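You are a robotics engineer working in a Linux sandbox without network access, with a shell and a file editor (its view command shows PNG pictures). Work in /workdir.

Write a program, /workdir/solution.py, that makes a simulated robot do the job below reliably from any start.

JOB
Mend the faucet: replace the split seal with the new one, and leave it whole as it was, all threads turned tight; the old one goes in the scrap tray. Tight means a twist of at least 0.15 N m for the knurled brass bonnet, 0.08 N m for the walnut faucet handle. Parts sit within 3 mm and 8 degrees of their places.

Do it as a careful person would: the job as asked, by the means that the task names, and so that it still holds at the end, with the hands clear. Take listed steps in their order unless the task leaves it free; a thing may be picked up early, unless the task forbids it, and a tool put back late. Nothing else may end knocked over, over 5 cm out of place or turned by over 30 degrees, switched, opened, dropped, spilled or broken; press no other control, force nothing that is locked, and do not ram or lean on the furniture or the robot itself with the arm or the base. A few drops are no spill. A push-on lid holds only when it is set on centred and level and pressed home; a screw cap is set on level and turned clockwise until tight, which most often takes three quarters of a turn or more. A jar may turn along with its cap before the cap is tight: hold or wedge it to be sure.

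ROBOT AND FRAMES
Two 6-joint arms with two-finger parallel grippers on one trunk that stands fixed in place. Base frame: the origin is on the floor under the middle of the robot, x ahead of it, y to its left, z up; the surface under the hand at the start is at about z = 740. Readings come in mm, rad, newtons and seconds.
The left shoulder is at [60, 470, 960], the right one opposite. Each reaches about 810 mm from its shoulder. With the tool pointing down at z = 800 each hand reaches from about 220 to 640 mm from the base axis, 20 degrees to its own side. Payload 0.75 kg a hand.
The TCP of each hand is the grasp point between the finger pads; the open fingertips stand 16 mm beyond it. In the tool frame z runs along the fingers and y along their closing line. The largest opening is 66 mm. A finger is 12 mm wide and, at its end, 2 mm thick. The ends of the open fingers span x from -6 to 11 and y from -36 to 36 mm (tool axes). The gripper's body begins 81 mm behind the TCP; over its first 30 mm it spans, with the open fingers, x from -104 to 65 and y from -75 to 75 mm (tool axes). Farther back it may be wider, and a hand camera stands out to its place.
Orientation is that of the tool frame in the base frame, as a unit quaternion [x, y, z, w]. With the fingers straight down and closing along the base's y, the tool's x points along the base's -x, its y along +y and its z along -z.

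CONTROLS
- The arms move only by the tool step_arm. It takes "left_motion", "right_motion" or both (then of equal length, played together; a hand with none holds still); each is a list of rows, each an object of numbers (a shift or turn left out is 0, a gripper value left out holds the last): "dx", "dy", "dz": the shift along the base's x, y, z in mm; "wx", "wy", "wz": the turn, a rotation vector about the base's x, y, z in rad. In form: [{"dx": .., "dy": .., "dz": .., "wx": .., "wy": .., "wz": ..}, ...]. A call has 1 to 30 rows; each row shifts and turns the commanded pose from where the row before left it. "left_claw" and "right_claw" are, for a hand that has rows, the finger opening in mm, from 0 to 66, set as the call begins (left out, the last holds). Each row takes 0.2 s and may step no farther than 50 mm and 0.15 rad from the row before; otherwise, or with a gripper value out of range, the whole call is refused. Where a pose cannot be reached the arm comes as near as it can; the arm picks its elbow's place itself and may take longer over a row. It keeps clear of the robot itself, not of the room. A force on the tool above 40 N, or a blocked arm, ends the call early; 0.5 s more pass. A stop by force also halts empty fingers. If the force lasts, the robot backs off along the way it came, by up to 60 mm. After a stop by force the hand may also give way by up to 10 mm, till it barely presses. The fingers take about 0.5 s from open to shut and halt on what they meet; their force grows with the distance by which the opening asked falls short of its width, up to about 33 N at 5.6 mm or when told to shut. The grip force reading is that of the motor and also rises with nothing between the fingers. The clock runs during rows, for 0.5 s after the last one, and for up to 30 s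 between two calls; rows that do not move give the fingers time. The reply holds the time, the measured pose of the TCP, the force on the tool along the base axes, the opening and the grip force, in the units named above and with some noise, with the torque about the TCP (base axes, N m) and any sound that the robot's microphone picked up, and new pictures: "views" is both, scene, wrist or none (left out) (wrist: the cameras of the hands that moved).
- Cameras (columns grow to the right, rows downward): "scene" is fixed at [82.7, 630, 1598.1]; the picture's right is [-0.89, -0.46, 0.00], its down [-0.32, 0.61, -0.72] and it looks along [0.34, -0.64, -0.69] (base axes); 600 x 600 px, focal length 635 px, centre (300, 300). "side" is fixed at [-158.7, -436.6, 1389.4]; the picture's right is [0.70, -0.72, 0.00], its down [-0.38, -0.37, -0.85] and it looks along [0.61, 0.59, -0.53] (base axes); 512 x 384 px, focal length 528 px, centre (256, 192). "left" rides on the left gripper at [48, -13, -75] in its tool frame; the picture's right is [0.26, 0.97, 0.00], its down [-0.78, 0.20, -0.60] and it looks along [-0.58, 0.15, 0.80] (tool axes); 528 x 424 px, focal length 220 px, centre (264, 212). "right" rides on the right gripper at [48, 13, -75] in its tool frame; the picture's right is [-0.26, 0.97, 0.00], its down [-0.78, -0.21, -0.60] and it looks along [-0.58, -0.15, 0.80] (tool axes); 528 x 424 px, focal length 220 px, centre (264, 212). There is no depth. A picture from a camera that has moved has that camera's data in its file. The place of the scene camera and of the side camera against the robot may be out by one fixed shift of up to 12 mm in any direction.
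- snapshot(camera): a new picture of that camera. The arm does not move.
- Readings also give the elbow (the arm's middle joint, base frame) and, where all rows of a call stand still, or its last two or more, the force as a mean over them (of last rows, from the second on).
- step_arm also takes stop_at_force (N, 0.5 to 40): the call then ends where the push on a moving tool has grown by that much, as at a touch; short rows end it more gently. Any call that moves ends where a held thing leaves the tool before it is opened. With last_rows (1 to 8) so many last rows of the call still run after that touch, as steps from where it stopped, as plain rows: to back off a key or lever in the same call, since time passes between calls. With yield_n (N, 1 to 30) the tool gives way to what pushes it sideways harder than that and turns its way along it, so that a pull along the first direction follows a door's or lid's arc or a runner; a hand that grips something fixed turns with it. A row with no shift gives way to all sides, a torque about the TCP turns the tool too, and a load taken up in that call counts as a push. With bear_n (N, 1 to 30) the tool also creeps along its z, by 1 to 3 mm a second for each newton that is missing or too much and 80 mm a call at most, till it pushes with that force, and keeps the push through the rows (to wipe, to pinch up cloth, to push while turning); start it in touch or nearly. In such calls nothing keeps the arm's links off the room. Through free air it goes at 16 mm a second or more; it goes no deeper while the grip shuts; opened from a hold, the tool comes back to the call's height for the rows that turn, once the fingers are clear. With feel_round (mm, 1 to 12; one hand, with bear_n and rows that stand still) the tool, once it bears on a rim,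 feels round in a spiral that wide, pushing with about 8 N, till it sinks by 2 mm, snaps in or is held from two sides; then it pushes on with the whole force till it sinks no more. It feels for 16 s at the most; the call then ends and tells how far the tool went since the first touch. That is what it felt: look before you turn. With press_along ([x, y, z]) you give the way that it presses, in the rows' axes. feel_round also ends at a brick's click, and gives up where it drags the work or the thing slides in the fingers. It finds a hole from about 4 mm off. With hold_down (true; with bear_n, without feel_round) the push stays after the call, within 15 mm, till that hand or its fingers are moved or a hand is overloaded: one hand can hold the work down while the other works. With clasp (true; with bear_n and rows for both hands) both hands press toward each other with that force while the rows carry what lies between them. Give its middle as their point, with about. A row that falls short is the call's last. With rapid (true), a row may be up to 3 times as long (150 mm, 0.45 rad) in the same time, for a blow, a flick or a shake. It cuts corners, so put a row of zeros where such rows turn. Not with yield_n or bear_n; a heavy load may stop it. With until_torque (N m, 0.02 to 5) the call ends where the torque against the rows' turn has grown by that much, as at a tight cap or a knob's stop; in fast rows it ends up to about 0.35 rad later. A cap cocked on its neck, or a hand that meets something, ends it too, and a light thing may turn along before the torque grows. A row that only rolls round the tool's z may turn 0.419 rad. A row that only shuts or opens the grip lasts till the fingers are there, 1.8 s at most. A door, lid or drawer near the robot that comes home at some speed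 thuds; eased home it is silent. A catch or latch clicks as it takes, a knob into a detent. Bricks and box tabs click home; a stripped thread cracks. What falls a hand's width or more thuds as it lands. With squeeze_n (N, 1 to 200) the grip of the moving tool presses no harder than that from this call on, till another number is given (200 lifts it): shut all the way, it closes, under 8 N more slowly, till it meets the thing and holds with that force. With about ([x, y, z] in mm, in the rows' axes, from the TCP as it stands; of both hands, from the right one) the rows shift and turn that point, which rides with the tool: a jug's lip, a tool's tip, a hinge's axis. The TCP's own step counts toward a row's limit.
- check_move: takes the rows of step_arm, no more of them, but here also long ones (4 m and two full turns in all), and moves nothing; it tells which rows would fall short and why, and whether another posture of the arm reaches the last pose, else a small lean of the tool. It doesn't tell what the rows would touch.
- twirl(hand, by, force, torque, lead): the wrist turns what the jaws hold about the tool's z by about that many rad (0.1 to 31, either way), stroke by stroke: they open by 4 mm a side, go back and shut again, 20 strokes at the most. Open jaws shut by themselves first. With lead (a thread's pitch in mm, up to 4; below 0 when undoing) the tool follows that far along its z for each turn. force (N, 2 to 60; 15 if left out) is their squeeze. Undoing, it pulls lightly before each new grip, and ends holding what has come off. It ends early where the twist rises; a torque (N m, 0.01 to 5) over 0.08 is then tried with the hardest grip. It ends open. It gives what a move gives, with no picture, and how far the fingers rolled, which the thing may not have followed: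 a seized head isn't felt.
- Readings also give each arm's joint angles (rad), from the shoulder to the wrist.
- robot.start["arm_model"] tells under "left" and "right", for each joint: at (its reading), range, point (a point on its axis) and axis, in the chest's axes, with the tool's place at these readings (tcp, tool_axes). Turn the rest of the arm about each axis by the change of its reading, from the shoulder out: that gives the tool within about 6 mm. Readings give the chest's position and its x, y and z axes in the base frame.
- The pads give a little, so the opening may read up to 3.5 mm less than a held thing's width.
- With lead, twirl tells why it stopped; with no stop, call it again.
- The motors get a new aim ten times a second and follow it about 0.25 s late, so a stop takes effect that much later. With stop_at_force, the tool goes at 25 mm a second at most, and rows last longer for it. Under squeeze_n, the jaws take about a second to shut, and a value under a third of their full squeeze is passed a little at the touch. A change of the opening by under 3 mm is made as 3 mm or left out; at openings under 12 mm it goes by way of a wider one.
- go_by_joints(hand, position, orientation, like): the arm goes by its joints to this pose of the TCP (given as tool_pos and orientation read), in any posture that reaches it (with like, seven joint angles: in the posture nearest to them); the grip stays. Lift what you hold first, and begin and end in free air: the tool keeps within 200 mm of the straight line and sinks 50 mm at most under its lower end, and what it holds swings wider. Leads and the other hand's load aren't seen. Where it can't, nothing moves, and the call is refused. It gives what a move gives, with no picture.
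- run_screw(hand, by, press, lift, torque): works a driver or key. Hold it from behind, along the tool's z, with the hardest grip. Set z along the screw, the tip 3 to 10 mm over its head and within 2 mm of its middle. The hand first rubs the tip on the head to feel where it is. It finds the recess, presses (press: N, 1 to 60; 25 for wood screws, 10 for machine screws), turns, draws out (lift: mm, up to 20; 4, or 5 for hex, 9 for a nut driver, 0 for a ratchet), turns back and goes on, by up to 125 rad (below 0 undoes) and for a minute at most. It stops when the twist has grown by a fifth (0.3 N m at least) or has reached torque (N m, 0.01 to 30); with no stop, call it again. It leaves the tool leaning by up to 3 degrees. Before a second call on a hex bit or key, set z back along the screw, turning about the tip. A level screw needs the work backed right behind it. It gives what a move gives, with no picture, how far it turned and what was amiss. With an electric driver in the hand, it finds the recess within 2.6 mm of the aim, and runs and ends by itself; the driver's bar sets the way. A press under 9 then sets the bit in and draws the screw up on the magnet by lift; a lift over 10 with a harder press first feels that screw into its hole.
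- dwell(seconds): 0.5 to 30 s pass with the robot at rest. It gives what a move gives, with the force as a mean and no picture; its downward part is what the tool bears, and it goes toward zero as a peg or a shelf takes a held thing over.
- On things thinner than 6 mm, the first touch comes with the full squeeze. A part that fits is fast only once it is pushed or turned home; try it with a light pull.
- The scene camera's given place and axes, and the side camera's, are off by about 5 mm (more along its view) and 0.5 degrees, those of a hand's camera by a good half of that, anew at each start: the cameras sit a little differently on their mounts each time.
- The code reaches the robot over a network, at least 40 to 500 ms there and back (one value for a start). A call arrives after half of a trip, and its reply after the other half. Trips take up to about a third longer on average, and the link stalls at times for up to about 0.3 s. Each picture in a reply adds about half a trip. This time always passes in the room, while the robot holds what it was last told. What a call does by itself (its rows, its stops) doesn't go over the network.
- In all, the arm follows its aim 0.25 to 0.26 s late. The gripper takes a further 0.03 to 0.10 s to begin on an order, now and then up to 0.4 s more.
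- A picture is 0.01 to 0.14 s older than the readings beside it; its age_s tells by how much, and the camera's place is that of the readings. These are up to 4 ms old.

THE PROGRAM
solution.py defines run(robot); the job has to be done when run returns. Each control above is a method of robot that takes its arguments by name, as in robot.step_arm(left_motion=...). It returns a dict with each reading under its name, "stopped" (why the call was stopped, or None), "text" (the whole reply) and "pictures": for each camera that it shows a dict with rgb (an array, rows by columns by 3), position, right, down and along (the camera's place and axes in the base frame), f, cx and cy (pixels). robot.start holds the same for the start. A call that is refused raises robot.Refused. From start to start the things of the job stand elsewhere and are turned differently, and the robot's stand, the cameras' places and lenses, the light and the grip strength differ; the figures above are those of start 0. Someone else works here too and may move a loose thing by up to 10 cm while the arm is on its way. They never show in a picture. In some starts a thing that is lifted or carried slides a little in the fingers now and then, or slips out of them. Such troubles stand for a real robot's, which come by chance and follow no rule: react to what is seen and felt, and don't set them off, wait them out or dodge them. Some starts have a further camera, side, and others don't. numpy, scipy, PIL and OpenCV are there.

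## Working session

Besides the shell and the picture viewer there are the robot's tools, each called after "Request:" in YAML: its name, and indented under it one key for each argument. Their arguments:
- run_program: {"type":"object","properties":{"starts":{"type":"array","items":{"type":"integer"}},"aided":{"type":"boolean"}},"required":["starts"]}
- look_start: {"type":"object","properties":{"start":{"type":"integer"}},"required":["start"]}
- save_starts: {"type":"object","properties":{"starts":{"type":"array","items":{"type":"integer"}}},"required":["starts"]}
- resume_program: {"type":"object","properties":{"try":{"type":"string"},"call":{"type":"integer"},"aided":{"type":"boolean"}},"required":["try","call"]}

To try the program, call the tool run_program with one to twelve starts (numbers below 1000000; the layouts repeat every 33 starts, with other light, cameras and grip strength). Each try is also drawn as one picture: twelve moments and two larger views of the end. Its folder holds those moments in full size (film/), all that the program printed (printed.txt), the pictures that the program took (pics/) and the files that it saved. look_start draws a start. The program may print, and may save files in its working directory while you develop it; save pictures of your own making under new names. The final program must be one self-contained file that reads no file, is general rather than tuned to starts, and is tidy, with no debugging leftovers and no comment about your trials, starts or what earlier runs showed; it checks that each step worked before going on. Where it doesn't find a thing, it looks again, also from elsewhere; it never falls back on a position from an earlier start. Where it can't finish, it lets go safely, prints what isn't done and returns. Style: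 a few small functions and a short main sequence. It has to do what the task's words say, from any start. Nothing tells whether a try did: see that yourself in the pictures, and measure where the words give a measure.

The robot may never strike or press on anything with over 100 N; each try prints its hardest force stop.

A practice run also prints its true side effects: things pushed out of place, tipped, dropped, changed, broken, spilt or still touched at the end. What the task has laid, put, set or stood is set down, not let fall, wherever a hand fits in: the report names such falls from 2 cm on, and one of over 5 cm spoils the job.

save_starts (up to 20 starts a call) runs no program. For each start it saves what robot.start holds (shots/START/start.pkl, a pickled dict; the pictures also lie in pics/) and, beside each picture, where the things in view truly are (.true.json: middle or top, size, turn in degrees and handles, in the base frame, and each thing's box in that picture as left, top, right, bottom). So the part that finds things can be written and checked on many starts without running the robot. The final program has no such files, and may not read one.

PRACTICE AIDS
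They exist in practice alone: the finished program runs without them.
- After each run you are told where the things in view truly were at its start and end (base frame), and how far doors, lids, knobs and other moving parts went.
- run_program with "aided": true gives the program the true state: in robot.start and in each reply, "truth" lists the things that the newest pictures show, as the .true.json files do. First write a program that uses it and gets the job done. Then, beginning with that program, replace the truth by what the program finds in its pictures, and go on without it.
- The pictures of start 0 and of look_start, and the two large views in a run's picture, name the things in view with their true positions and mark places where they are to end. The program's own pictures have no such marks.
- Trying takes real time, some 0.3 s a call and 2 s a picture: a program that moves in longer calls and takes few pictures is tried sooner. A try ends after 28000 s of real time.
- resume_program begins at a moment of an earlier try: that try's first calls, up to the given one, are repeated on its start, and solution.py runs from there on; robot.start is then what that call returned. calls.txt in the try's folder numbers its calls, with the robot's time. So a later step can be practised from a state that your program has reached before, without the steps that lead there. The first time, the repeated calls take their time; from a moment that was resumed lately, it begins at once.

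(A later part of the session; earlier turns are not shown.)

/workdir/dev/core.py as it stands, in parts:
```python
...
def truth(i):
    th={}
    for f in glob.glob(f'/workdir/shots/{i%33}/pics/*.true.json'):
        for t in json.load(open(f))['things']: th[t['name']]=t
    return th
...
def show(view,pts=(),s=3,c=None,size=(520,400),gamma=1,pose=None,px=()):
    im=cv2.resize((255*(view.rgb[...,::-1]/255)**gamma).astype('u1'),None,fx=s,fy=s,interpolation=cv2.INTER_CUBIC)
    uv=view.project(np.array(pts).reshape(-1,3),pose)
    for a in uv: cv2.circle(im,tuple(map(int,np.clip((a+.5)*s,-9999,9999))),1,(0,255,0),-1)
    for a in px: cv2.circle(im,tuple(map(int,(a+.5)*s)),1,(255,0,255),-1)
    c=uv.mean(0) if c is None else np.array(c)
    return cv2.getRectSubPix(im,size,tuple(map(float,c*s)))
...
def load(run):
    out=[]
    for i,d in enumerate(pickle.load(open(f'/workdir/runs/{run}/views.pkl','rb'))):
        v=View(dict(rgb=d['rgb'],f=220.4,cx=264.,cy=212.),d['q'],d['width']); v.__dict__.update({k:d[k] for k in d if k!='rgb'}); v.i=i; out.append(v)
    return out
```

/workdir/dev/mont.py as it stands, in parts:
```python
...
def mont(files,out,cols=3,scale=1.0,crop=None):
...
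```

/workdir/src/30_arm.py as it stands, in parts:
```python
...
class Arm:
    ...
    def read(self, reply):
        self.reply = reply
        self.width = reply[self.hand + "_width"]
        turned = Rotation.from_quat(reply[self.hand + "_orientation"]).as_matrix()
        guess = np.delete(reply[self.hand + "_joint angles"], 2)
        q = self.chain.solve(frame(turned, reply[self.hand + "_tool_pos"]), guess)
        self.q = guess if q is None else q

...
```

```bash
cd /workdir && cat dev/e7.py dev/debug.py dev/core.py dev/mont.py
```

```text
NAMES={HANDLE:'walnut faucet handle',BONNET:'knurled brass bonnet',RING:'white friction ring',OLD_SEAL:'split seal',NEW_SEAL:'new seal',SCRAP:'scrap tray'}
F0=np.zeros(3)
def true(part):
    t=TRUTH[NAMES[part]]; return np.r_[t['centre'][:2],t['foot_top_z'][0]]-F0
def lift(arm, height, point):
    pose=np.r_[arm.at(point)[:2],height,arm.pose[3:]]
    while arm.joints(pose,point) is None: pose[:2]+=10*unit(arm.shoulder()[:2]-pose[:2])
    return pose
def travel(arm,table,pose,point):
    height=(228 if HANDLE in table.mounted else 160)
    if arm.at(point)[2]<height-10: arm.move(lift(arm,height,point),point)
    over=np.r_[pose[:2],max(height,pose[2]),pose[3:]]
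    while arm.joints(over,point) is None: over[:2]+=10*unit(arm.shoulder()[:2]-over[:2])
    arm.move(over,point); 
    if arm.lost: arm.jump(arm.pose)
    arm.move(pose,point)
def stance(arm,part):
    for tilt,span in [(0,1.6),(.07,1.3),(.14,1.1),(.21,1.0),(.28,.9),(.35,.8)]:
        poses=[(0,0,STEM_TOP+22,0,tilt)]+[(0,0,part.seat+16,s*span,tilt) for s in(-1,1) if part.torque]
        if all(arm.joints(np.array(p,float),part.point(tilt)) is not None for p in poses): return tilt,span
    raise Trouble('reach')
def draw_off(arm,part,point):
    while arm.at(point)[2]<STEM_TOP+3:
        arm.move([0,0,arm.at(point)[2]+7,*arm.pose[3:]],point,free=False,step=4)
    arm.move([0,0,STEM_TOP+15,*arm.pose[3:]],point); tag('held '+part.name); arm.look()
def unscrew(arm,table,part):
    tag('unscrew '+part.name)
    tilt,span=stance(arm,part); point=part.point(tilt); z=part.seat; note('stance',tilt,span)
    arm.claw(part.opening+6); travel(arm,table,np.array([0,0,z+45,0,tilt]),point); learn_from(arm,arm.look())
    arm.move([0,0,z,0,tilt],point); arm.look()
    for stroke in range(20):
        arm.settle([0,0,z,-span,tilt],point,1.3,3); arm.claw(0); h=arm.at(point)[2]
        if stroke==0:
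            for a in (.03,.06,.1,.15,.2,.3,.45,.6): arm.move([0,0,z,-span+a,tilt],point,free=False)
        z+=1.6*span/np.pi
        arm.move([0,0,z,span,tilt],point,free=False)
        arm.move([0,0,z+7,span,tilt],point,free=False); rise=arm.at(point)[2]-h; note('stroke',stroke,'rise',rise)
        if rise>4: break
        arm.move([0,0,z,span,tilt],point,free=False); arm.claw(part.opening)
    table.mounted.remove(part)
    arm.move([0,0,arm.at(point)[2]+2,0,tilt],point,free=False)
    draw_off(arm,part,point); return tilt
def take_ring(arm,table,part):
    tag('take '+part.name)
    tilt,span=stance(arm,part); point=part.point(tilt)
    arm.claw(part.opening); travel(arm,table,np.array([0,0,STEM_TOP+8,0,tilt]),point); learn_from(arm,arm.look())
    arm.settle([0,0,part.seat,0,tilt],point,.8,8); arm.look(); arm.claw(0,part.force); arm.look()
    draw_off(arm,part,point); return tilt
def set_down(arm,table,part,tilt,spot,tilts=None):
    tag('set '+part.name); point=part.point(tilt)
    cost,pose=plan(arm,spot,tilts or [tilt],lambda t:point,part.opening,table.obstacles(but=SCRAP if tilts else part)); note('plan',cost,pose)
    travel(arm,table,pose+[0,0,40,0,0],point); arm.look()
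    arm.move(pose+[0,0,8,0,0],point); arm.move(pose-[0,0,2,0,0],point,free=False,step=3); arm.look(); arm.claw(part.opening)
    arm.move(pose+[0,0,45,0,0],point); tag('stands '+part.name); arm.look(); table.places[part]=spot; note('truly',true(part),'wanted',spot)
def pick(arm,table,part,tilts):
    tag('pick '+part.name); place=true(part); place[2]=0
    cost,pose=plan(arm,place,tilts,part.point,part.opening,table.obstacles(but=part)); note('plan',cost,pose); point=part.point(pose[4])
    arm.claw(part.opening); travel(arm,table,pose+[0,0,45,0,0],point); arm.look(); pose[:2]=true(part)[:2]
    arm.move(pose+[0,0,12,0,0],point); arm.settle(pose,point,.9); arm.look(); arm.claw(0,part.force); arm.move(pose+[0,0,40,0,0],point); tag('held '+part.name); arm.look()
    del table.places[part]; table.clear(place); return pose[4]
def put_on(arm,table,part,tilt):
    tag('put '+part.name); point=part.point(tilt)
    travel(arm,table,np.array([0,0,STEM_TOP+15,0,tilt]),point); learn_from(arm,arm.look())
    arm.settle([0,0,STEM_TOP+3,0,tilt],point,.8); arm.look(); note('truly',true(part),'thought',arm.at(point))
    end=part.seat+(3 if part.torque else -2)
    while True:
        z=max(arm.at(point)[2]-7,end); miss=arm.move([0,0,z,0,tilt],point,free=False,step=3)
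        if z==end or miss[2]<-4: break
    arm.look(); note('truly',true(part),'thought',arm.at(point))
def leave(arm,part,tilt):
    point=part.point(tilt); arm.claw(part.opening); arm.move([0,0,part.seat+45,*arm.pose[3:]],point); tag('on '+part.name); arm.look(); note('truly',true(part))
def screw(arm,table,part,tilt):
    tag('screw '+part.name); point=part.point(tilt); span=stance(arm,part)[1]; start=0
    for stroke in range(16):
        for a in np.linspace(start,-span,1 if stroke<4 else 12,endpoint=False)[::-1]*-1+start-span if 0 else np.linspace(start,-span,2 if stroke<5 else 13)[1:]:
            arm.move([0,0,arm.at(point)[2]-2.5,a,tilt],point,free=False)
            if abs(arm.reply['left_wrist_torque'][2])>part.torque+.2: break
        else:
            z=arm.at(point)[2]; arm.claw(part.opening); arm.settle([0,0,z,span,tilt],point,1.3,3); arm.claw(0); start=span; continue
        break
    note(arm.reply['text'][-500:]); table.mounted.append(part); leave(arm,part,tilt)
def rest(arm,table):
    travel(arm,table,np.r_[arm.shoulder()[:2]+[200,-70*arm.side()],300,0,0],np.array([0,0,TIP]))
ANY=[0,.12,-.12,.25,-.25,.38,-.38,.5]
def run(robot):
    left,right=Arm(robot,'left'),Arm(robot,'right')
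    F0[:]=[*TRUTH[NAMES[HANDLE]]['centre'][:2],740]
    right.jump([250,-400,320,0,0]); left.jump([280,170,340,0.3,0])
    tag('survey'); find_faucet(left,right); table=Table(calibrate(left)); table.tray=true(SCRAP); table.places[NEW_SEAL]=true(NEW_SEAL)
    tilts={}
    for part in (HANDLE,BONNET,RING):
        tilts[part]=t=(unscrew if part.torque else take_ring)(left,table,part); set_down(left,table,part,t,free_spot(table,part,[(left,[t])]))
    t=take_ring(left,table,OLD_SEAL); spot=table.tray+[0,0,4]; ready=False
    def change():
        nonlocal ready
        rest(left,table)
        if not ready:
            tag('survey'); right.base=shifted(left.errors[:6]*[0,0,0,0,0,0])@right.base; right.pose[:3]=right.at(); calibrate(right); ready=True
    if plan(left,spot,ANY,lambda _:OLD_SEAL.point(t),30,table.obstacles(but=SCRAP))[1] is not None: set_down(left,table,OLD_SEAL,t,spot,ANY)
    else:
        set_down(left,table,OLD_SEAL,t,free_spot(table,OLD_SEAL,[(left,[t]),(right,ANY)])); change()
        t2=pick(right,table,OLD_SEAL,ANY); set_down(right,table,OLD_SEAL,t2,spot,ANY)
    del table.places[OLD_SEAL]
    direct=[t,t+.1,t+.2]
    if plan(left,true(NEW_SEAL),direct,NEW_SEAL.point,38,table.obstacles(but=NEW_SEAL))[1] is None:
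        change(); t2=pick(right,table,NEW_SEAL,ANY); set_down(right,table,NEW_SEAL,t2,free_spot(table,NEW_SEAL,[(right,[t2]),(left,direct)]))
    if ready: rest(right,table)
    t=pick(left,table,NEW_SEAL,direct); put_on(left,table,NEW_SEAL,t); leave(left,NEW_SEAL,t)
    t=pick(left,table,RING,[tilts[RING]]); put_on(left,table,RING,t); leave(left,RING,t)
    for part in (BONNET,HANDLE):
        t=pick(left,table,part,[tilts[part]]); put_on(left,table,part,t); screw(left,table,part,t)
    rest(left,table)


import pickle as _pk, time as _tm, traceback as _tb
np.set_printoptions(precision=1, suppress=True, linewidth=250)
_NOTES, _VIEWS, TRUTH, _STATE = [], [], {}, {'calls': 0, 'tag': ''}
def note(*a):
    _NOTES.append('%d ' % _STATE['calls'] + ' '.join(('%.2f' % x if isinstance(x, (float, np.floating)) else str(x)) for x in a))
def tag(t):
    _STATE['tag'] = t; note('##', t)
def keep(arm, view):
    note('view', len(_VIEWS), _STATE['tag'])
    _VIEWS.append(dict(view=view, tag=_STATE['tag'], hand=arm.hand, tool=arm.tool(view.q), truth=dict(TRUTH), call=_STATE['calls']))
class Proxy:
    def __init__(s, robot):
        s._r, s.start, s.Refused = robot, robot.start, robot.Refused; s._see(robot.start)
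    def _see(s, r):
        for t in r.get('truth') or []: TRUTH[t['name']] = t
        if 'sound' in r.get('text', '') or 'hear' in r.get('text', ''): note('SOUND', [l for l in r['text'].split('\n') if 'sound' in l or 'hear' in l])
    def __getattr__(s, name):
        def call(**kw):
            r = getattr(s._r, name)(**kw); _STATE['calls'] += 1; s._see(r); return r
        return call
_run = run
def run(robot):
    t0 = _tm.process_time()
    try: _run(Proxy(robot))
    except Exception: note(_tb.format_exc()); print(_tb.format_exc()[-900:])
    open('notes.txt', 'w').write('\n'.join(_NOTES) + '\n')
    for v in _VIEWS:
        w = v.pop('view'); v.update(rgb=w.rgb.astype('u1'), pose=w.pose, q=w.q, width=w.width)
    _pk.dump(_VIEWS, open('views.pkl', 'wb'))
    print('cpu %.0f s, %d views' % (_tm.process_time() - t0, len(_VIEWS)))
import glob,pickle,sys,json
sys.path.insert(0,'/workdir/dev')
for _f in sorted(glob.glob('/workdir/src/*.py')): exec(compile(open(_f).read(),_f,'exec'))
from mont import mont
np.set_printoptions(precision=2,suppress=True,linewidth=200)
def truth(i):
    th={}
    for f in glob.glob(f'/workdir/shots/{i%33}/pics/*.true.json'):
        for t in json.load(open(f))['things']: th[t['name']]=t
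    return th
def campose(p): return frame(squared_up([p['right'],p['down'],p['along']]),p['position'])
def toolpose(r,h): return frame(Rotation.from_quat(r[h+'_orientation']).as_matrix(),r[h+'_tool_pos'])
def show(view,pts=(),s=3,c=None,size=(520,400),gamma=1,pose=None,px=()):
    im=cv2.resize((255*(view.rgb[...,::-1]/255)**gamma).astype('u1'),None,fx=s,fy=s,interpolation=cv2.INTER_CUBIC)
    uv=view.project(np.array(pts).reshape(-1,3),pose)
    for a in uv: cv2.circle(im,tuple(map(int,np.clip((a+.5)*s,-9999,9999))),1,(0,255,0),-1)
    for a in px: cv2.circle(im,tuple(map(int,(a+.5)*s)),1,(255,0,255),-1)
    c=uv.mean(0) if c is None else np.array(c)
    return cv2.getRectSubPix(im,size,tuple(map(float,c*s)))
def note(*a): pass
def tag(*a): pass
def load(run):
    out=[]
    for i,d in enumerate(pickle.load(open(f'/workdir/runs/{run}/views.pkl','rb'))):
        v=View(dict(rgb=d['rgb'],f=220.4,cx=264.,cy=212.),d['q'],d['width']); v.__dict__.update({k:d[k] for k in d if k!='rgb'}); v.i=i; out.append(v)
    return out
import sys,cv2,numpy as np,glob,os
def mont(files,out,cols=3,scale=1.0,crop=None):
    ims=[]
    for f in files:
        im=cv2.imread(f) if isinstance(f,str) else f
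        if crop: im=im[crop[1]:crop[3],crop[0]:crop[2]]
        im=cv2.resize(im,None,fx=scale,fy=scale,interpolation=cv2.INTER_CUBIC if scale>1 else cv2.INTER_AREA)
        if isinstance(f,str): cv2.putText(im,os.path.basename(f)[:-4],(3,14),0,.5,(0,255,0),1)
        ims.append(im)
    h=max(i.shape[0] for i in ims); w=max(i.shape[1] for i in ims)
    ims=[cv2.copyMakeBorder(i,0,h-i.shape[0],0,w-i.shape[1],0) for i in ims]
    while len(ims)%cols: ims.append(ims[0]*0)
    cv2.imwrite(out,np.vstack([np.hstack(ims[r:r+cols]) for r in range(0,len(ims),cols)]))
if __name__=='__main__':
    import argparse
    p=argparse.ArgumentParser(); p.add_argument('files',nargs='+'); p.add_argument('-o',default='v/a.png'); p.add_argument('-c',type=int,default=3); p.add_argument('-s',type=float,default=1); p.add_argument('--crop',type=int,nargs=4)
    a=p.parse_args(); mont(a.files,a.o,a.c,a.s,a.crop)
```

```bash
cd /workdir && cat > dev/m3.py <<'E'
from core import *
V=load('013_start3')
for v in V: print(v.i,v.hand[0],v.tag,v.call,round(v.width,1),end=' | ')
ims=[]
for v in V:
    im=v.rgb[...,::-1].astype('u1').copy(); cv2.putText(im,'%d %s'%(v.i,v.tag),(3,16),0,.6,(0,255,0),2); ims.append(im)
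mont(ims[8:24],'v/a.png',4,.75); mont(ims[24:40],'v/b.png',4,.75); mont(ims[40:59],'v/c.png',4,.75); mont(ims[59:],'v/d.png',4,.75)
E
cd dev && python3 -c "import os;os.chdir('..');exec(open('dev/m3.py').read().replace('from core import *','import sys;sys.path.insert(0,\"dev\");from core import *'))"
```

```text
0 l survey 4 66.0 | 1 l survey 6 66.0 | 2 l survey 8 66.0 | 3 l survey 10 66.0 | 4 l survey 12 66.0 | 5 l survey 14 66.0 | 6 l survey 16 66.0 | 7 l survey 18 66.0 | 8 l unscrew handle 23 55.0 | 9 l unscrew handle 25 55.0 | 10 l held handle 83 29.9 | 11 l set handle 86 29.9 | 12 l set handle 89 29.9 | 13 l stands handle 92 48.8 | 14 l unscrew bonnet 97 55.9 | 15 l unscrew bonnet 99 55.9 | 16 l held bonnet 173 30.4 | 17 l set bonnet 176 30.4 | 18 l set bonnet 179 30.4 | 19 l stands bonnet 182 50.4 | 20 l take friction ring 187 38.4 | 21 l take friction ring 189 38.4 | 22 l take friction ring 191 18.6 | 23 l held friction ring 203 18.6 | 24 l set friction ring 206 18.6 | 25 l set friction ring 209 18.6 | 26 l stands friction ring 212 37.5 | 27 l take split seal 217 37.5 | 28 l take split seal 226 37.5 | 29 l take split seal 228 18.6 | 30 l held split seal 238 18.6 | 31 l set split seal 241 18.6 | 32 l set split seal 244 18.6 | 33 l stands split seal 247 38.4 | 34 r survey 252 66.0 | 35 r survey 254 66.0 | 36 r survey 256 66.0 | 37 r survey 258 66.0 | 38 r survey 260 66.0 | 39 r survey 262 66.0 | 40 r survey 264 66.0 | 41 r pick split seal 268 38.0 | 42 r pick split seal 273 38.0 | 43 r held split seal 276 13.8 | 44 r set split seal 280 13.8 | 45 r set split seal 283 13.8 | 46 r stands split seal 286 38.0 | 47 l pick new seal 293 38.4 | 48 l pick new seal 301 38.4 | 49 l held new seal 304 13.8 | 50 l put new seal 308 13.8 | 51 l put new seal 315 13.8 | 52 l put new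 seal 323 18.4 | 53 l on new seal 326 38.4 | 54 l pick friction ring 331 38.4 | 55 l pick friction ring 338 38.4 | 56 l held friction ring 341 18.4 | 57 l put friction ring 345 18.4 | 58 l put friction ring 352 18.4 | 59 l put friction ring 355 18.4 | 60 l on friction ring 358 38.4 | 61 l pick bonnet 363 50.4 | 62 l pick bonnet 368 50.4 | 63 l held bonnet 371 30.6 | 64 l put bonnet 375 30.6 | 65 l put bonnet 379 30.6 | 66 l put bonnet 385 30.6 | 67 l on bonnet 513 49.9 | 68 l pick handle 518 49.9 | 69 l pick handle 525 49.9 | 70 l held handle 528 29.7 | 71 l put handle 532 29.7 | 72 l put handle 538 29.7 | 73 l put handle 542 29.7 | 74 l on handle 595 48.8 | 
```

View /workdir/v/a.png

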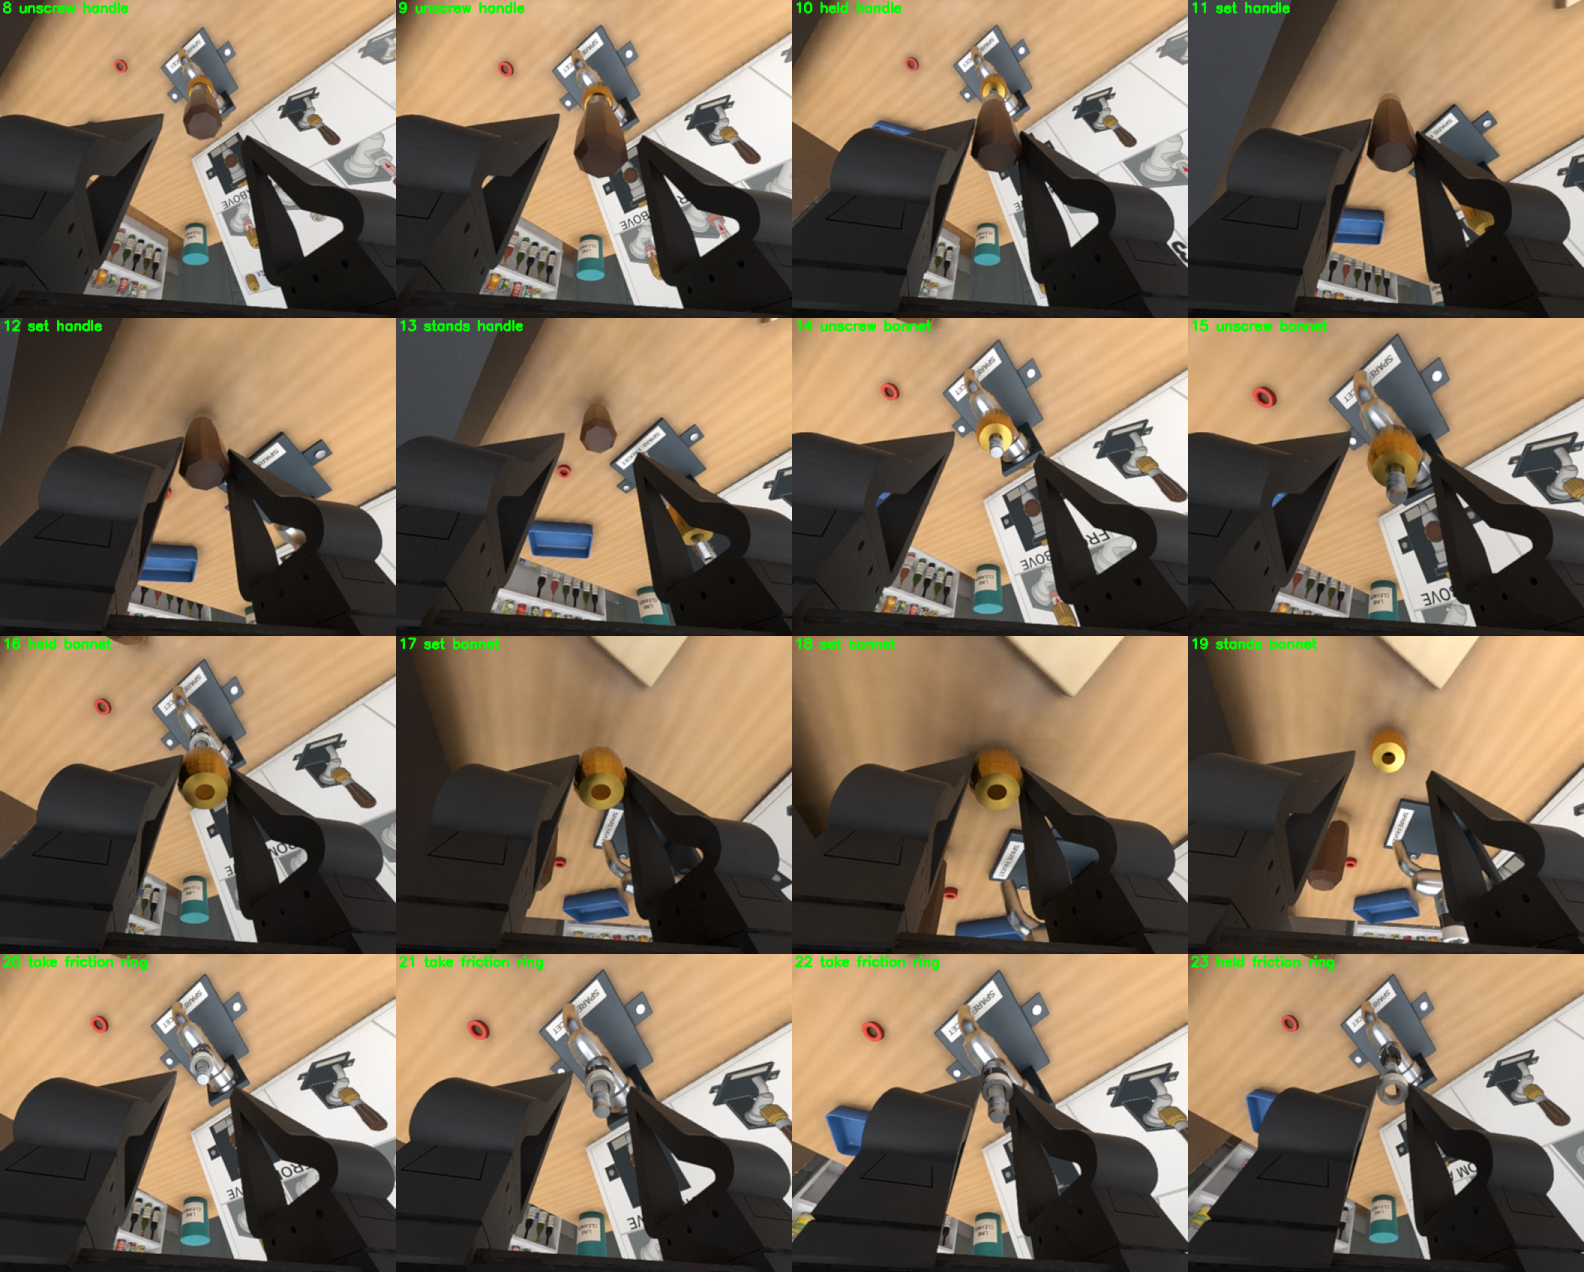

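```bash
cd /workdir && cat > dev/run.sh <<'E'
#!/bin/bash
cd /workdir && PYTHONPATH=dev python3 "$@"
E
chmod +x dev/run.sh; cat > dev/m3.py <<'E'
from core import *
V=load('013_start3')
ims=[]
for i in [23,24,25,26,27,28,29,30,31,32,33,41,42,43,44,45,46,47,48,49,50,51,52,53,54,55,56,57,58,59,60,61,65,66,67]:
    v=V[i]
    im=show(v,[],s=2,c=(270,155),size=(260,240)); cv2.putText(im,'%d %s'%(v.i,v.tag),(3,16),0,.5,(0,255,0),1); ims.append(im)
mont(ims,'v/a.png',7,1)
E
dev/run.sh dev/m3.py
```

```text
Traceback (most recent call last):
  File "/workdir/dev/m3.py", line 1, in <module>
    from core import *
  File "/workdir/dev/core.py", line 3, in <module>
    for _f in sorted(glob.glob('/workdir/src/*.py')): exec(compile(open(_f).read(),_f,'exec'))
                                                      ~~~~^^^^^^^^^^^^^^^^^^^^^^^^^^^^^^^^^^^^
  File "/workdir/src/10_geometry.py", line 10, in <module>
    import cv2
ModuleNotFoundError: No module named 'cv2'
```

View /workdir/v/a.png

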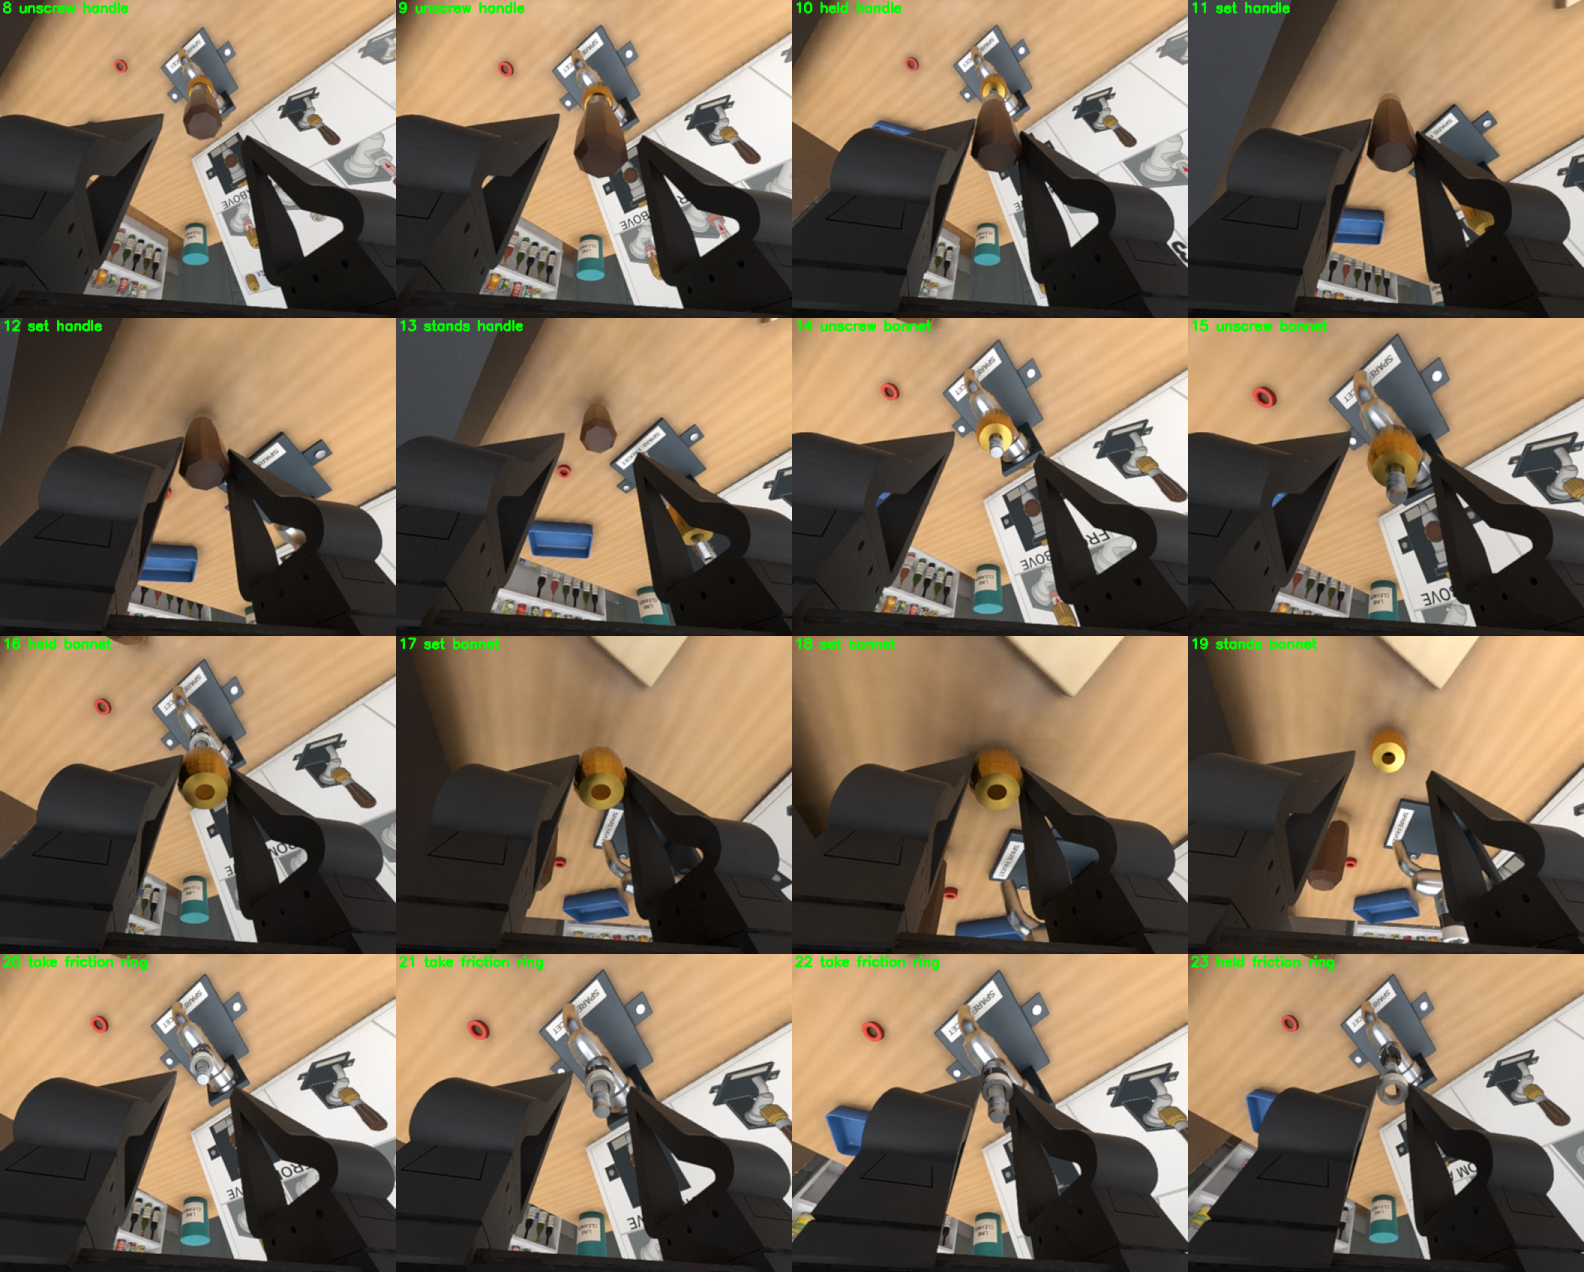

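```bash
cd /workdir && echo $PYTHONPATH; rm dev/run.sh; python3 dev/m3.py
```

```text
(no output)
```

View /workdir/v/a.png

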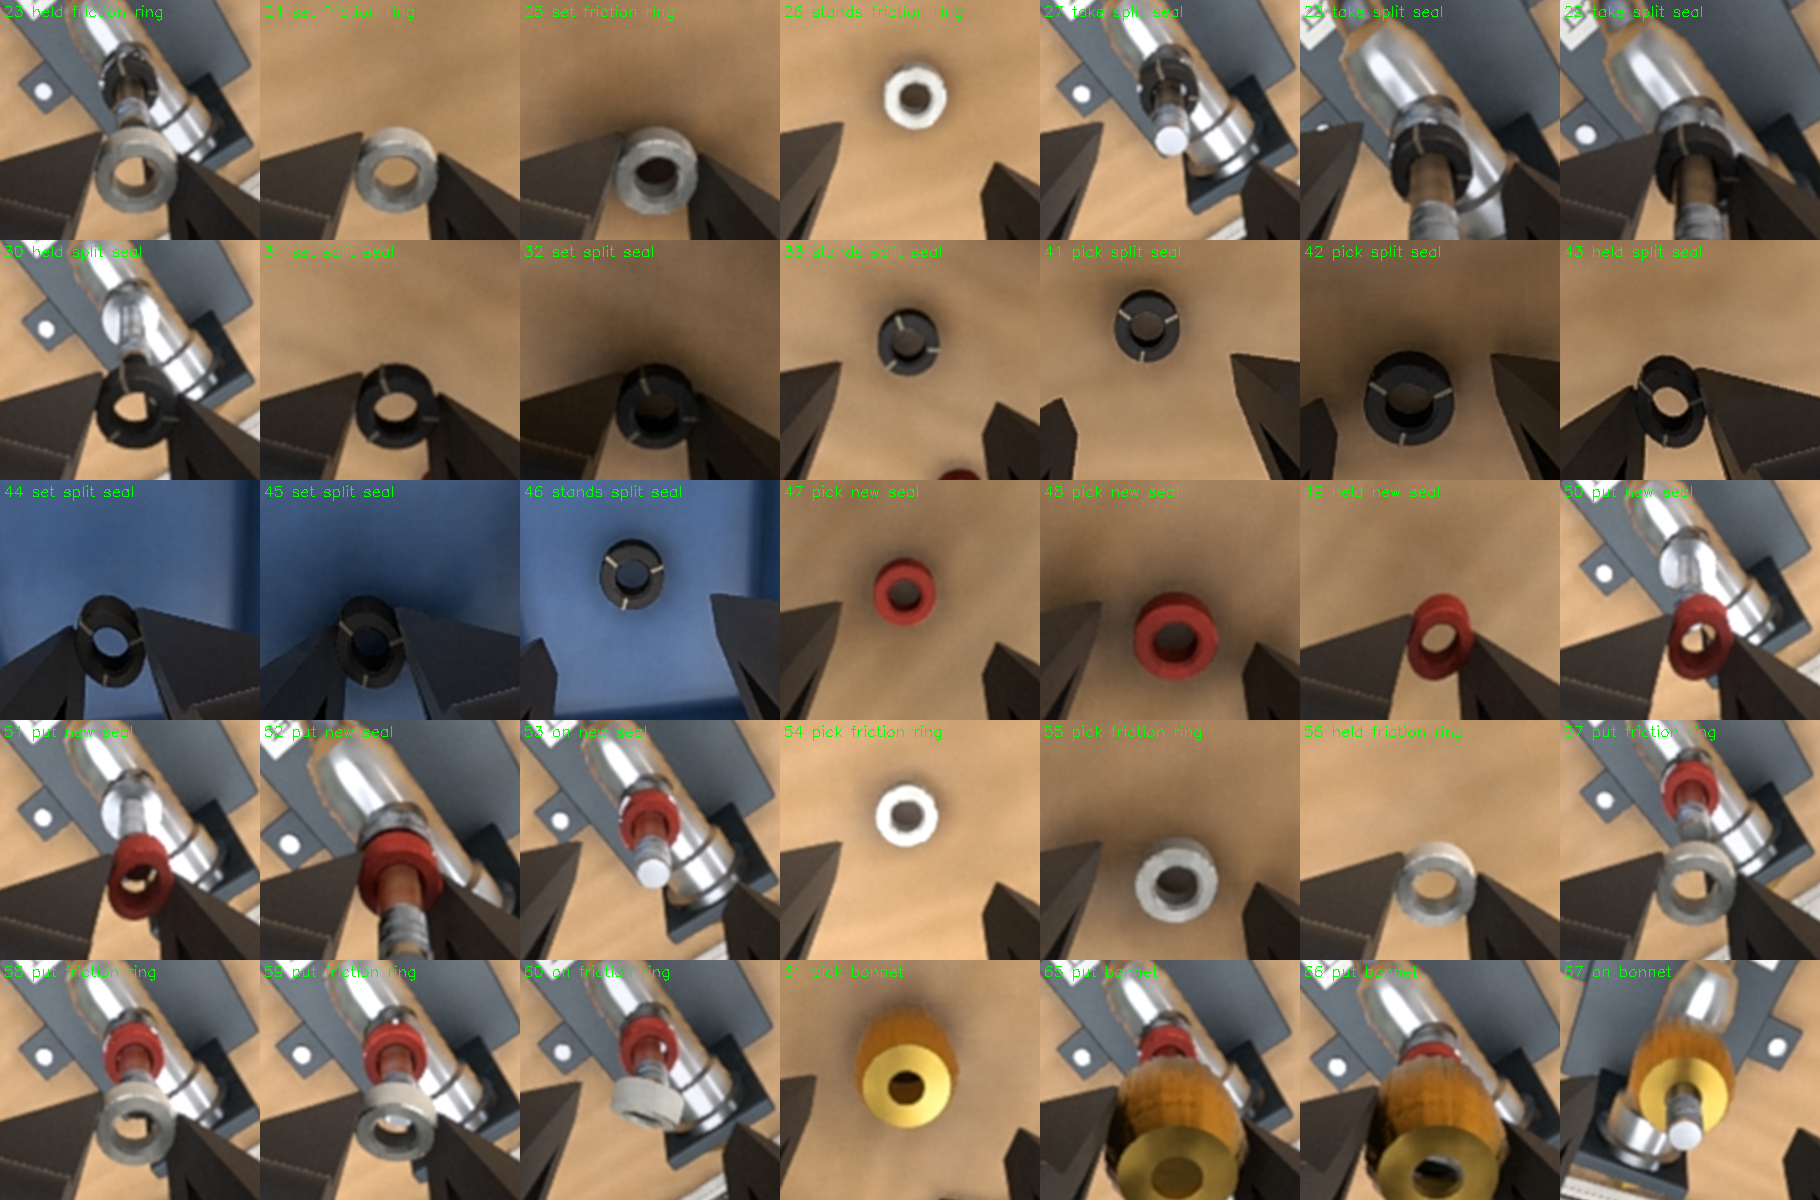

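```bash
cd /workdir && grep -n -E "truly|errors|## put" runs/013_start3/notes.txt | cut -c1-220; sed -n '/## put friction/,/## pick bonnet/p' runs/013_start3/notes.txt | cut -c1-230; python3 - <<'E'
import sys; sys.path.insert(0,'dev')
from core import *
V=load('013_start3')
for n,t in V[57].truth.items(): print(n,{k:t[k] for k in t if k not in('name',)})
E
```

```text
6:4 errors 1 med 0.07 [-39.7  -9.1   5.6] [ 0.  -0.1  1.  -0.2 -0.1 -3.9 -1.   1.1] [ 0.2 -0.3 -0.4] [-0.  0.  0.]
10:6 errors 2 med 0.10 [-38.8  -1.6   3.4] [ 0.  -0.1  1.7 -0.1 -0.2 -4.  -2.   0.3] [ 3.4 -3.2 -0.6] [ 0.1 -0.  -0. ]
14:8 errors 3 med 0.11 [-35.1  -0.1   3.5] [ 0.1 -0.2  2.9 -0.  -0.1 -3.8 -2.  -0.9] [ 2.7 -3.3 -1.3] [ 0. -0. -0.]
20:12 errors 4 med 0.09 [-37.   -2.3   2.4] [ 0.1 -0.1  3.   0.2  0.2 -4.1 -2.3 -0.9] [ 2.9 -2.9 -5.8] [ 0.1 -0.  -0. ]
24:14 errors 5 med 0.09 [-37.   -0.9  -2.5] [ 0.1 -0.1  2.8  0.1 -0.2 -4.  -2.  -0.7] [ 2.8 -3.3 -8.3] [ 0. -0.  0.]
28:16 errors 6 med 0.09 [-36.4  -0.7  -2.5] [ 0.2 -0.2  2.8  0.1 -0.  -4.  -2.2 -0.7] [ 2.7 -3.9 -8.5] [0.  0.  0.1]
32:18 errors 7 med 0.09 [-36.   -0.7  -2.4] [ 0.2 -0.2  2.8  0.1 -0.  -3.9 -2.2 -0.7] [ 3.  -4.1 -8.5] [-0.   0.1  0.1]
34:18 errors 7 med 0.09 [-35.5  -0.5  -2.6] [ 0.2 -0.2  2.8  0.2 -0.1 -3.9 -2.1 -1. ] [ 3.4 -5.1 -8.8] [-0.1  0.3 -0.1]
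43:23 errors 8 med 0.08 [-35.8  -0.3  -2.6] [ 0.2 -0.2  2.8  0.2 -0.1 -3.9 -2.1 -1. ] [ 3.4 -5.1 -8.8] [-0.1  0.3 -0.1]
123:92 truly [-113.   -2.    0.] wanted [-114.    0.    0.]
132:97 errors 9 med 0.10 [-36.2  -0.5  -3.9] [ 0.2 -0.1  2.7  0.  -0.1 -3.9 -2.1 -0.9] [ 3.4 -5.1 -8.8] [-0.2  0.3 -0.1]
229:182 truly [-79. 102.   0.] wanted [-78. 104.   0.]
237:187 errors 10 med 0.10 [-36.3  -0.2  -3.4] [ 0.2 -0.1  2.7  0.1 -0.1 -3.9 -2.1 -0.9] [ 3.4 -5.1 -8.8] [-0.1  0.3 -0.1]
267:212 truly [  3. 156.   0.] wanted [  2. 156.   0.]
275:217 errors 11 med 0.10 [-36.3  -0.2  -3.4] [ 0.2 -0.1  2.7  0.  -0.1 -3.9 -2.1 -0.9] [ 3.4 -5.1 -8.8] [-0.1  0.3 -0.1]
310:247 truly [-140. -141.    0.] wanted [-142. -140.    0.]
318:252 errors 1 med 0.10 [-20.6  10.   -4.3] [ 0.  -0.   1.  -0.  -0.1 -1.1 -0.9 -2.4] [-0.2  0.2  0.3] [-0. -0. -0.]
322:254 errors 2 med 0.11 [-23.4   9.9  -4.9] [ 0.  -0.   1.1 -0.1 -0.1 -1.3 -1.  -2.3] [ 0.2 -0.3  0.3] [-0.  0.  0.]
328:258 errors 3 med 0.11 [-26.1  11.7  -3. ] [-0.  -0.   4.   0.  -0.2 -1.3 -1.   0.6] [-0.6  0.4  1.3] [0.  0.1 0.1]
332:260 errors 4 med 0.10 [-27.3  10.5  -2.4] [-0.1 -0.   4.3  0.1 -0.  -1.3 -1.4  0.8] [-0.8  0.4  0.6] [0.1 0.1 0.1]
336:262 errors 5 med 0.10 [-27.3  10.2  -2.8] [-0.2 -0.1  4.4  0.1  0.  -1.3 -1.5  0.9] [-0.8  0.9  0.3] [0. 0. 0.]
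340:264 errors 6 med 0.10 [-27.7  10.5  -3.2] [-0.1 -0.1  4.4 -0.   0.1 -1.3 -1.4  0.9] [-1.2  0.5  1. ] [0.1 0.  0. ]
342:264 errors 6 med 0.09 [-28.1  10.8  -2.8] [-0.2 -0.1  4.4  0.   0.  -1.4 -1.4  0.7] [-1.  -0.3  1.3] [0.1 0.1 0.3]
371:286 truly [   2. -231.    4.] wanted [   1. -233.    4.]
393:304 ## put new seal
399:308 errors 12 med 0.10 [-36.3  -0.2  -3.4] [ 0.2 -0.1  2.7  0.  -0.1 -3.9 -2.1 -0.9] [ 3.4 -5.1 -8.8] [-0.1  0.3 -0.1]
407:315 truly [ -1.   1. 146.] thought [ -0.7   0.2 144.7]
416:323 truly [  0.   0. 103.] thought [  0.8  -1.1 101.1]
421:326 truly [  0.   0. 100.]
440:341 ## put friction ring
446:345 errors 13 med 0.10 [-36.2  -0.2  -3.2] [ 0.2 -0.1  2.7  0.  -0.1 -3.9 -2.1 -1. ] [ 3.4 -5.1 -8.8] [-0.1  0.3 -0.1]
454:352 truly [  0.  -1. 147.] thought [ -1.1  -0.2 147.1]
458:355 truly [  1.  -2. 136.] thought [  0.8  -1.4 139.3]
463:358 truly [  2.  -3. 128.]
480:371 ## put bonnet
486:375 errors 14 med 0.09 [-36.2  -0.2  -3.2] [ 0.2 -0.1  2.7  0.  -0.1 -3.9 -2.1 -1. ] [ 3.4 -5.1 -8.8] [-0.1  0.3 -0.1]
491:379 truly [  0.   0. 146.] thought [  0.2   0.  146.6]
498:385 truly [  1.  -1. 122.] thought [  1.3  -1.6 122.4]
641:513 truly [ 0.  0. 90.]
660:528 ## put handle
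666:532 errors 15 med 0.10 [-36.2  -0.3  -3.1] [ 0.2 -0.1  2.7  0.1 -0.1 -3.9 -2.1 -1. ] [ 3.4 -5.1 -8.8] [-0.1  0.3 -0.1]
673:538 truly [  0.   0. 146.] thought [ -0.2  -0.  146.8]
678:542 truly [  0.   0. 131.] thought [  0.4  -0.4 131.5]
746:595 truly [  0.   0. 126.]
341 ## put friction ring
342 move l [  6.4 153.8 160.    0.    0. ] miss [ 0.5  0.2 -1.8] dq [ 0.4  6.5 -3.2 -3.   2.  -0.8] F [1.5, -1.4, -7.2] Tz 0.04 w 18.40
343 move l [  0.   0. 160.   0.   0.] miss [ 1.4  0.5 -1.3] dq [-4.2  6.2 -6.5  3.7  4.1  0.2] F [-11.0, 13.7, -2.7] Tz 0.01 w 18.40
344 move l [  0.   0. 158.   0.   0.] miss [-2.1  1.7 -1.2] dq [ 0.4 -1.9  7.3  1.8  3.5  0.8] F [-8.0, 9.3, 0.0] Tz -0.03 w 18.40
345 view 57 put friction ring
345 plate 162 163
345 errors 13 med 0.10 [-36.2  -0.2  -3.2] [ 0.2 -0.1  2.7  0.  -0.1 -3.9 -2.1 -1. ] [ 3.4 -5.1 -8.8] [-0.1  0.3 -0.1]
346 move l [  0.   0. 146.   0.   0.] miss [ 0.  -1.4  2. ] dq [ 1.6 -0.6 -5.6 -0.   2.3  5.1] F [0.0, -0.9, 5.2] Tz 0.02 w 18.40
347 move l [  0.   0. 146.   0.   0.] miss [ 0.6 -1.9  2. ] dq [ 1.3 -1.7 -3.8  0.1 -2.9  4.6] F [-9.3, 9.9, -2.7] Tz -0.02 w 18.40
348 move l [  0.   0. 146.   0.   0.] miss [-0.7  1.2 -0.8] dq [ 0.1 -1.8  6.1 -1.  -1.   3.3] F [6.4, -6.3, -2.3] Tz -0.02 w 18.40
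349 move l [  0.   0. 146.   0.   0.] miss [ 1.1 -1.3  3. ] dq [ -0.8   0.4 -11.1   1.5   6.2  -3.6] F [10.7, -11.7, -2.0] Tz -0.01 w 18.40
350 move l [  0.   0. 146.   0.   0.] miss [ 1.2 -1.5  2.2] dq [-0.4  0.4 -8.2  0.8  1.3  1.1] F [1.6, -2.5, -6.8] Tz 0.04 w 18.40
351 move l [  0.   0. 146.   0.   0.] miss [ 1.1  0.2 -1.1] dq [-1.   0.5  2.8 -1.9 -6.2  0.4] F [-0.5, -0.5, -5.8] Tz 0.03 w 18.40
352 view 58 put friction ring
352 truly [  0.  -1. 147.] thought [ -1.1  -0.2 147.1]
353 move l [  0.    0.  140.1   0.    0. ] miss [-0.3  0.9 -1.8] dq [-1.1  2.   2.6  1.3 -0.  -6.2] F [-5.1, 4.7, 4.4] Tz 0.00 w 18.40
354 move l [  0.    0.  134.9   0.    0. ] miss [-0.8  1.4 -4.4] dq [-0.6  3.7  8.5  0.4 -5.1 -3.2] F [1.3, -1.8, 8.7] Tz 0.02 w 18.40
355 view 59 put friction ring
355 truly [  1.  -2. 136.] thought [  0.8  -1.4 139.3]
356 claw 38 200 w 38.40 0.10
357 move l [  0.   0. 154.   0.   0.] miss [-0.4 -0.6  1.6] dq [ 1.5 -5.2  3.7 -0.6 -4.3  3.2] F [6.7, -9.1, -3.7] Tz 0.02 w 38.40
357 ## on friction ring
358 view 60 on friction ring
358 truly [  2.  -3. 128.]
358 ## pick bonnet
new seal {'centre': [370.0, 60.0, 845.0], 'size': [20.0, 20.0, 9.0], 'yaw': -97.0, 'tilt': 0, 'foot_top_z': [840.0, 849.0]}
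knurled brass bonnet {'centre': [291.0, 162.0, 755.0], 'size': [32.0, 32.0, 31.0], 'yaw': -44.0, 'tilt': 0, 'foot_top_z': [740.0, 771.0]}
walnut faucet handle {'centre': [257.0, 58.0, 782.0], 'size': [31.0, 31.0, 84.0], 'yaw': -176.0, 'tilt': 0, 'foot_top_z': [740.0, 824.0]}
scrap {'top': [371.0, -173.0, 744.0], 'size': [114.0, 84.0], 'yaw': 35.0}
scrap tray {'centre': [371.0, -173.0, 753.0], 'size': [120.0, 90.0, 26.0], 'yaw': 35.0, 'tilt': 0, 'foot_top_z': [740.0, 766.0]}
leaflet {'centre': [585.0, 152.0, 873.0], 'size': [420.0, 193.0, 265.0], 'yaw': -86.0, 'tilt': 0, 'foot_top_z': [740.0, 1005.0]}
peg board {'centre': [328.0, 342.0, 751.0], 'size': [250.0, 70.0, 22.0], 'yaw': -110.0, 'tilt': 0, 'foot_top_z': [740.0, 762.0]}
white friction ring {'centre': [373.0, 57.0, 903.0], 'size': [20.0, 20.0, 8.0], 'yaw': -90.0, 'tilt': 1, 'foot_top_z': [899.0, 907.0]}
split seal {'centre': [372.0, -171.0, 748.0], 'size': [20.0, 20.0, 9.0], 'yaw': 2.0, 'tilt': 0, 'foot_top_z': [744.0, 753.0]}
line cleaner tin {'centre': [750.0, -240.0, 790.0], 'size': [78.0, 78.0, 100.0], 'yaw': -105.0, 'tilt': 0, 'foot_top_z': [740.0, 840.0]}
```

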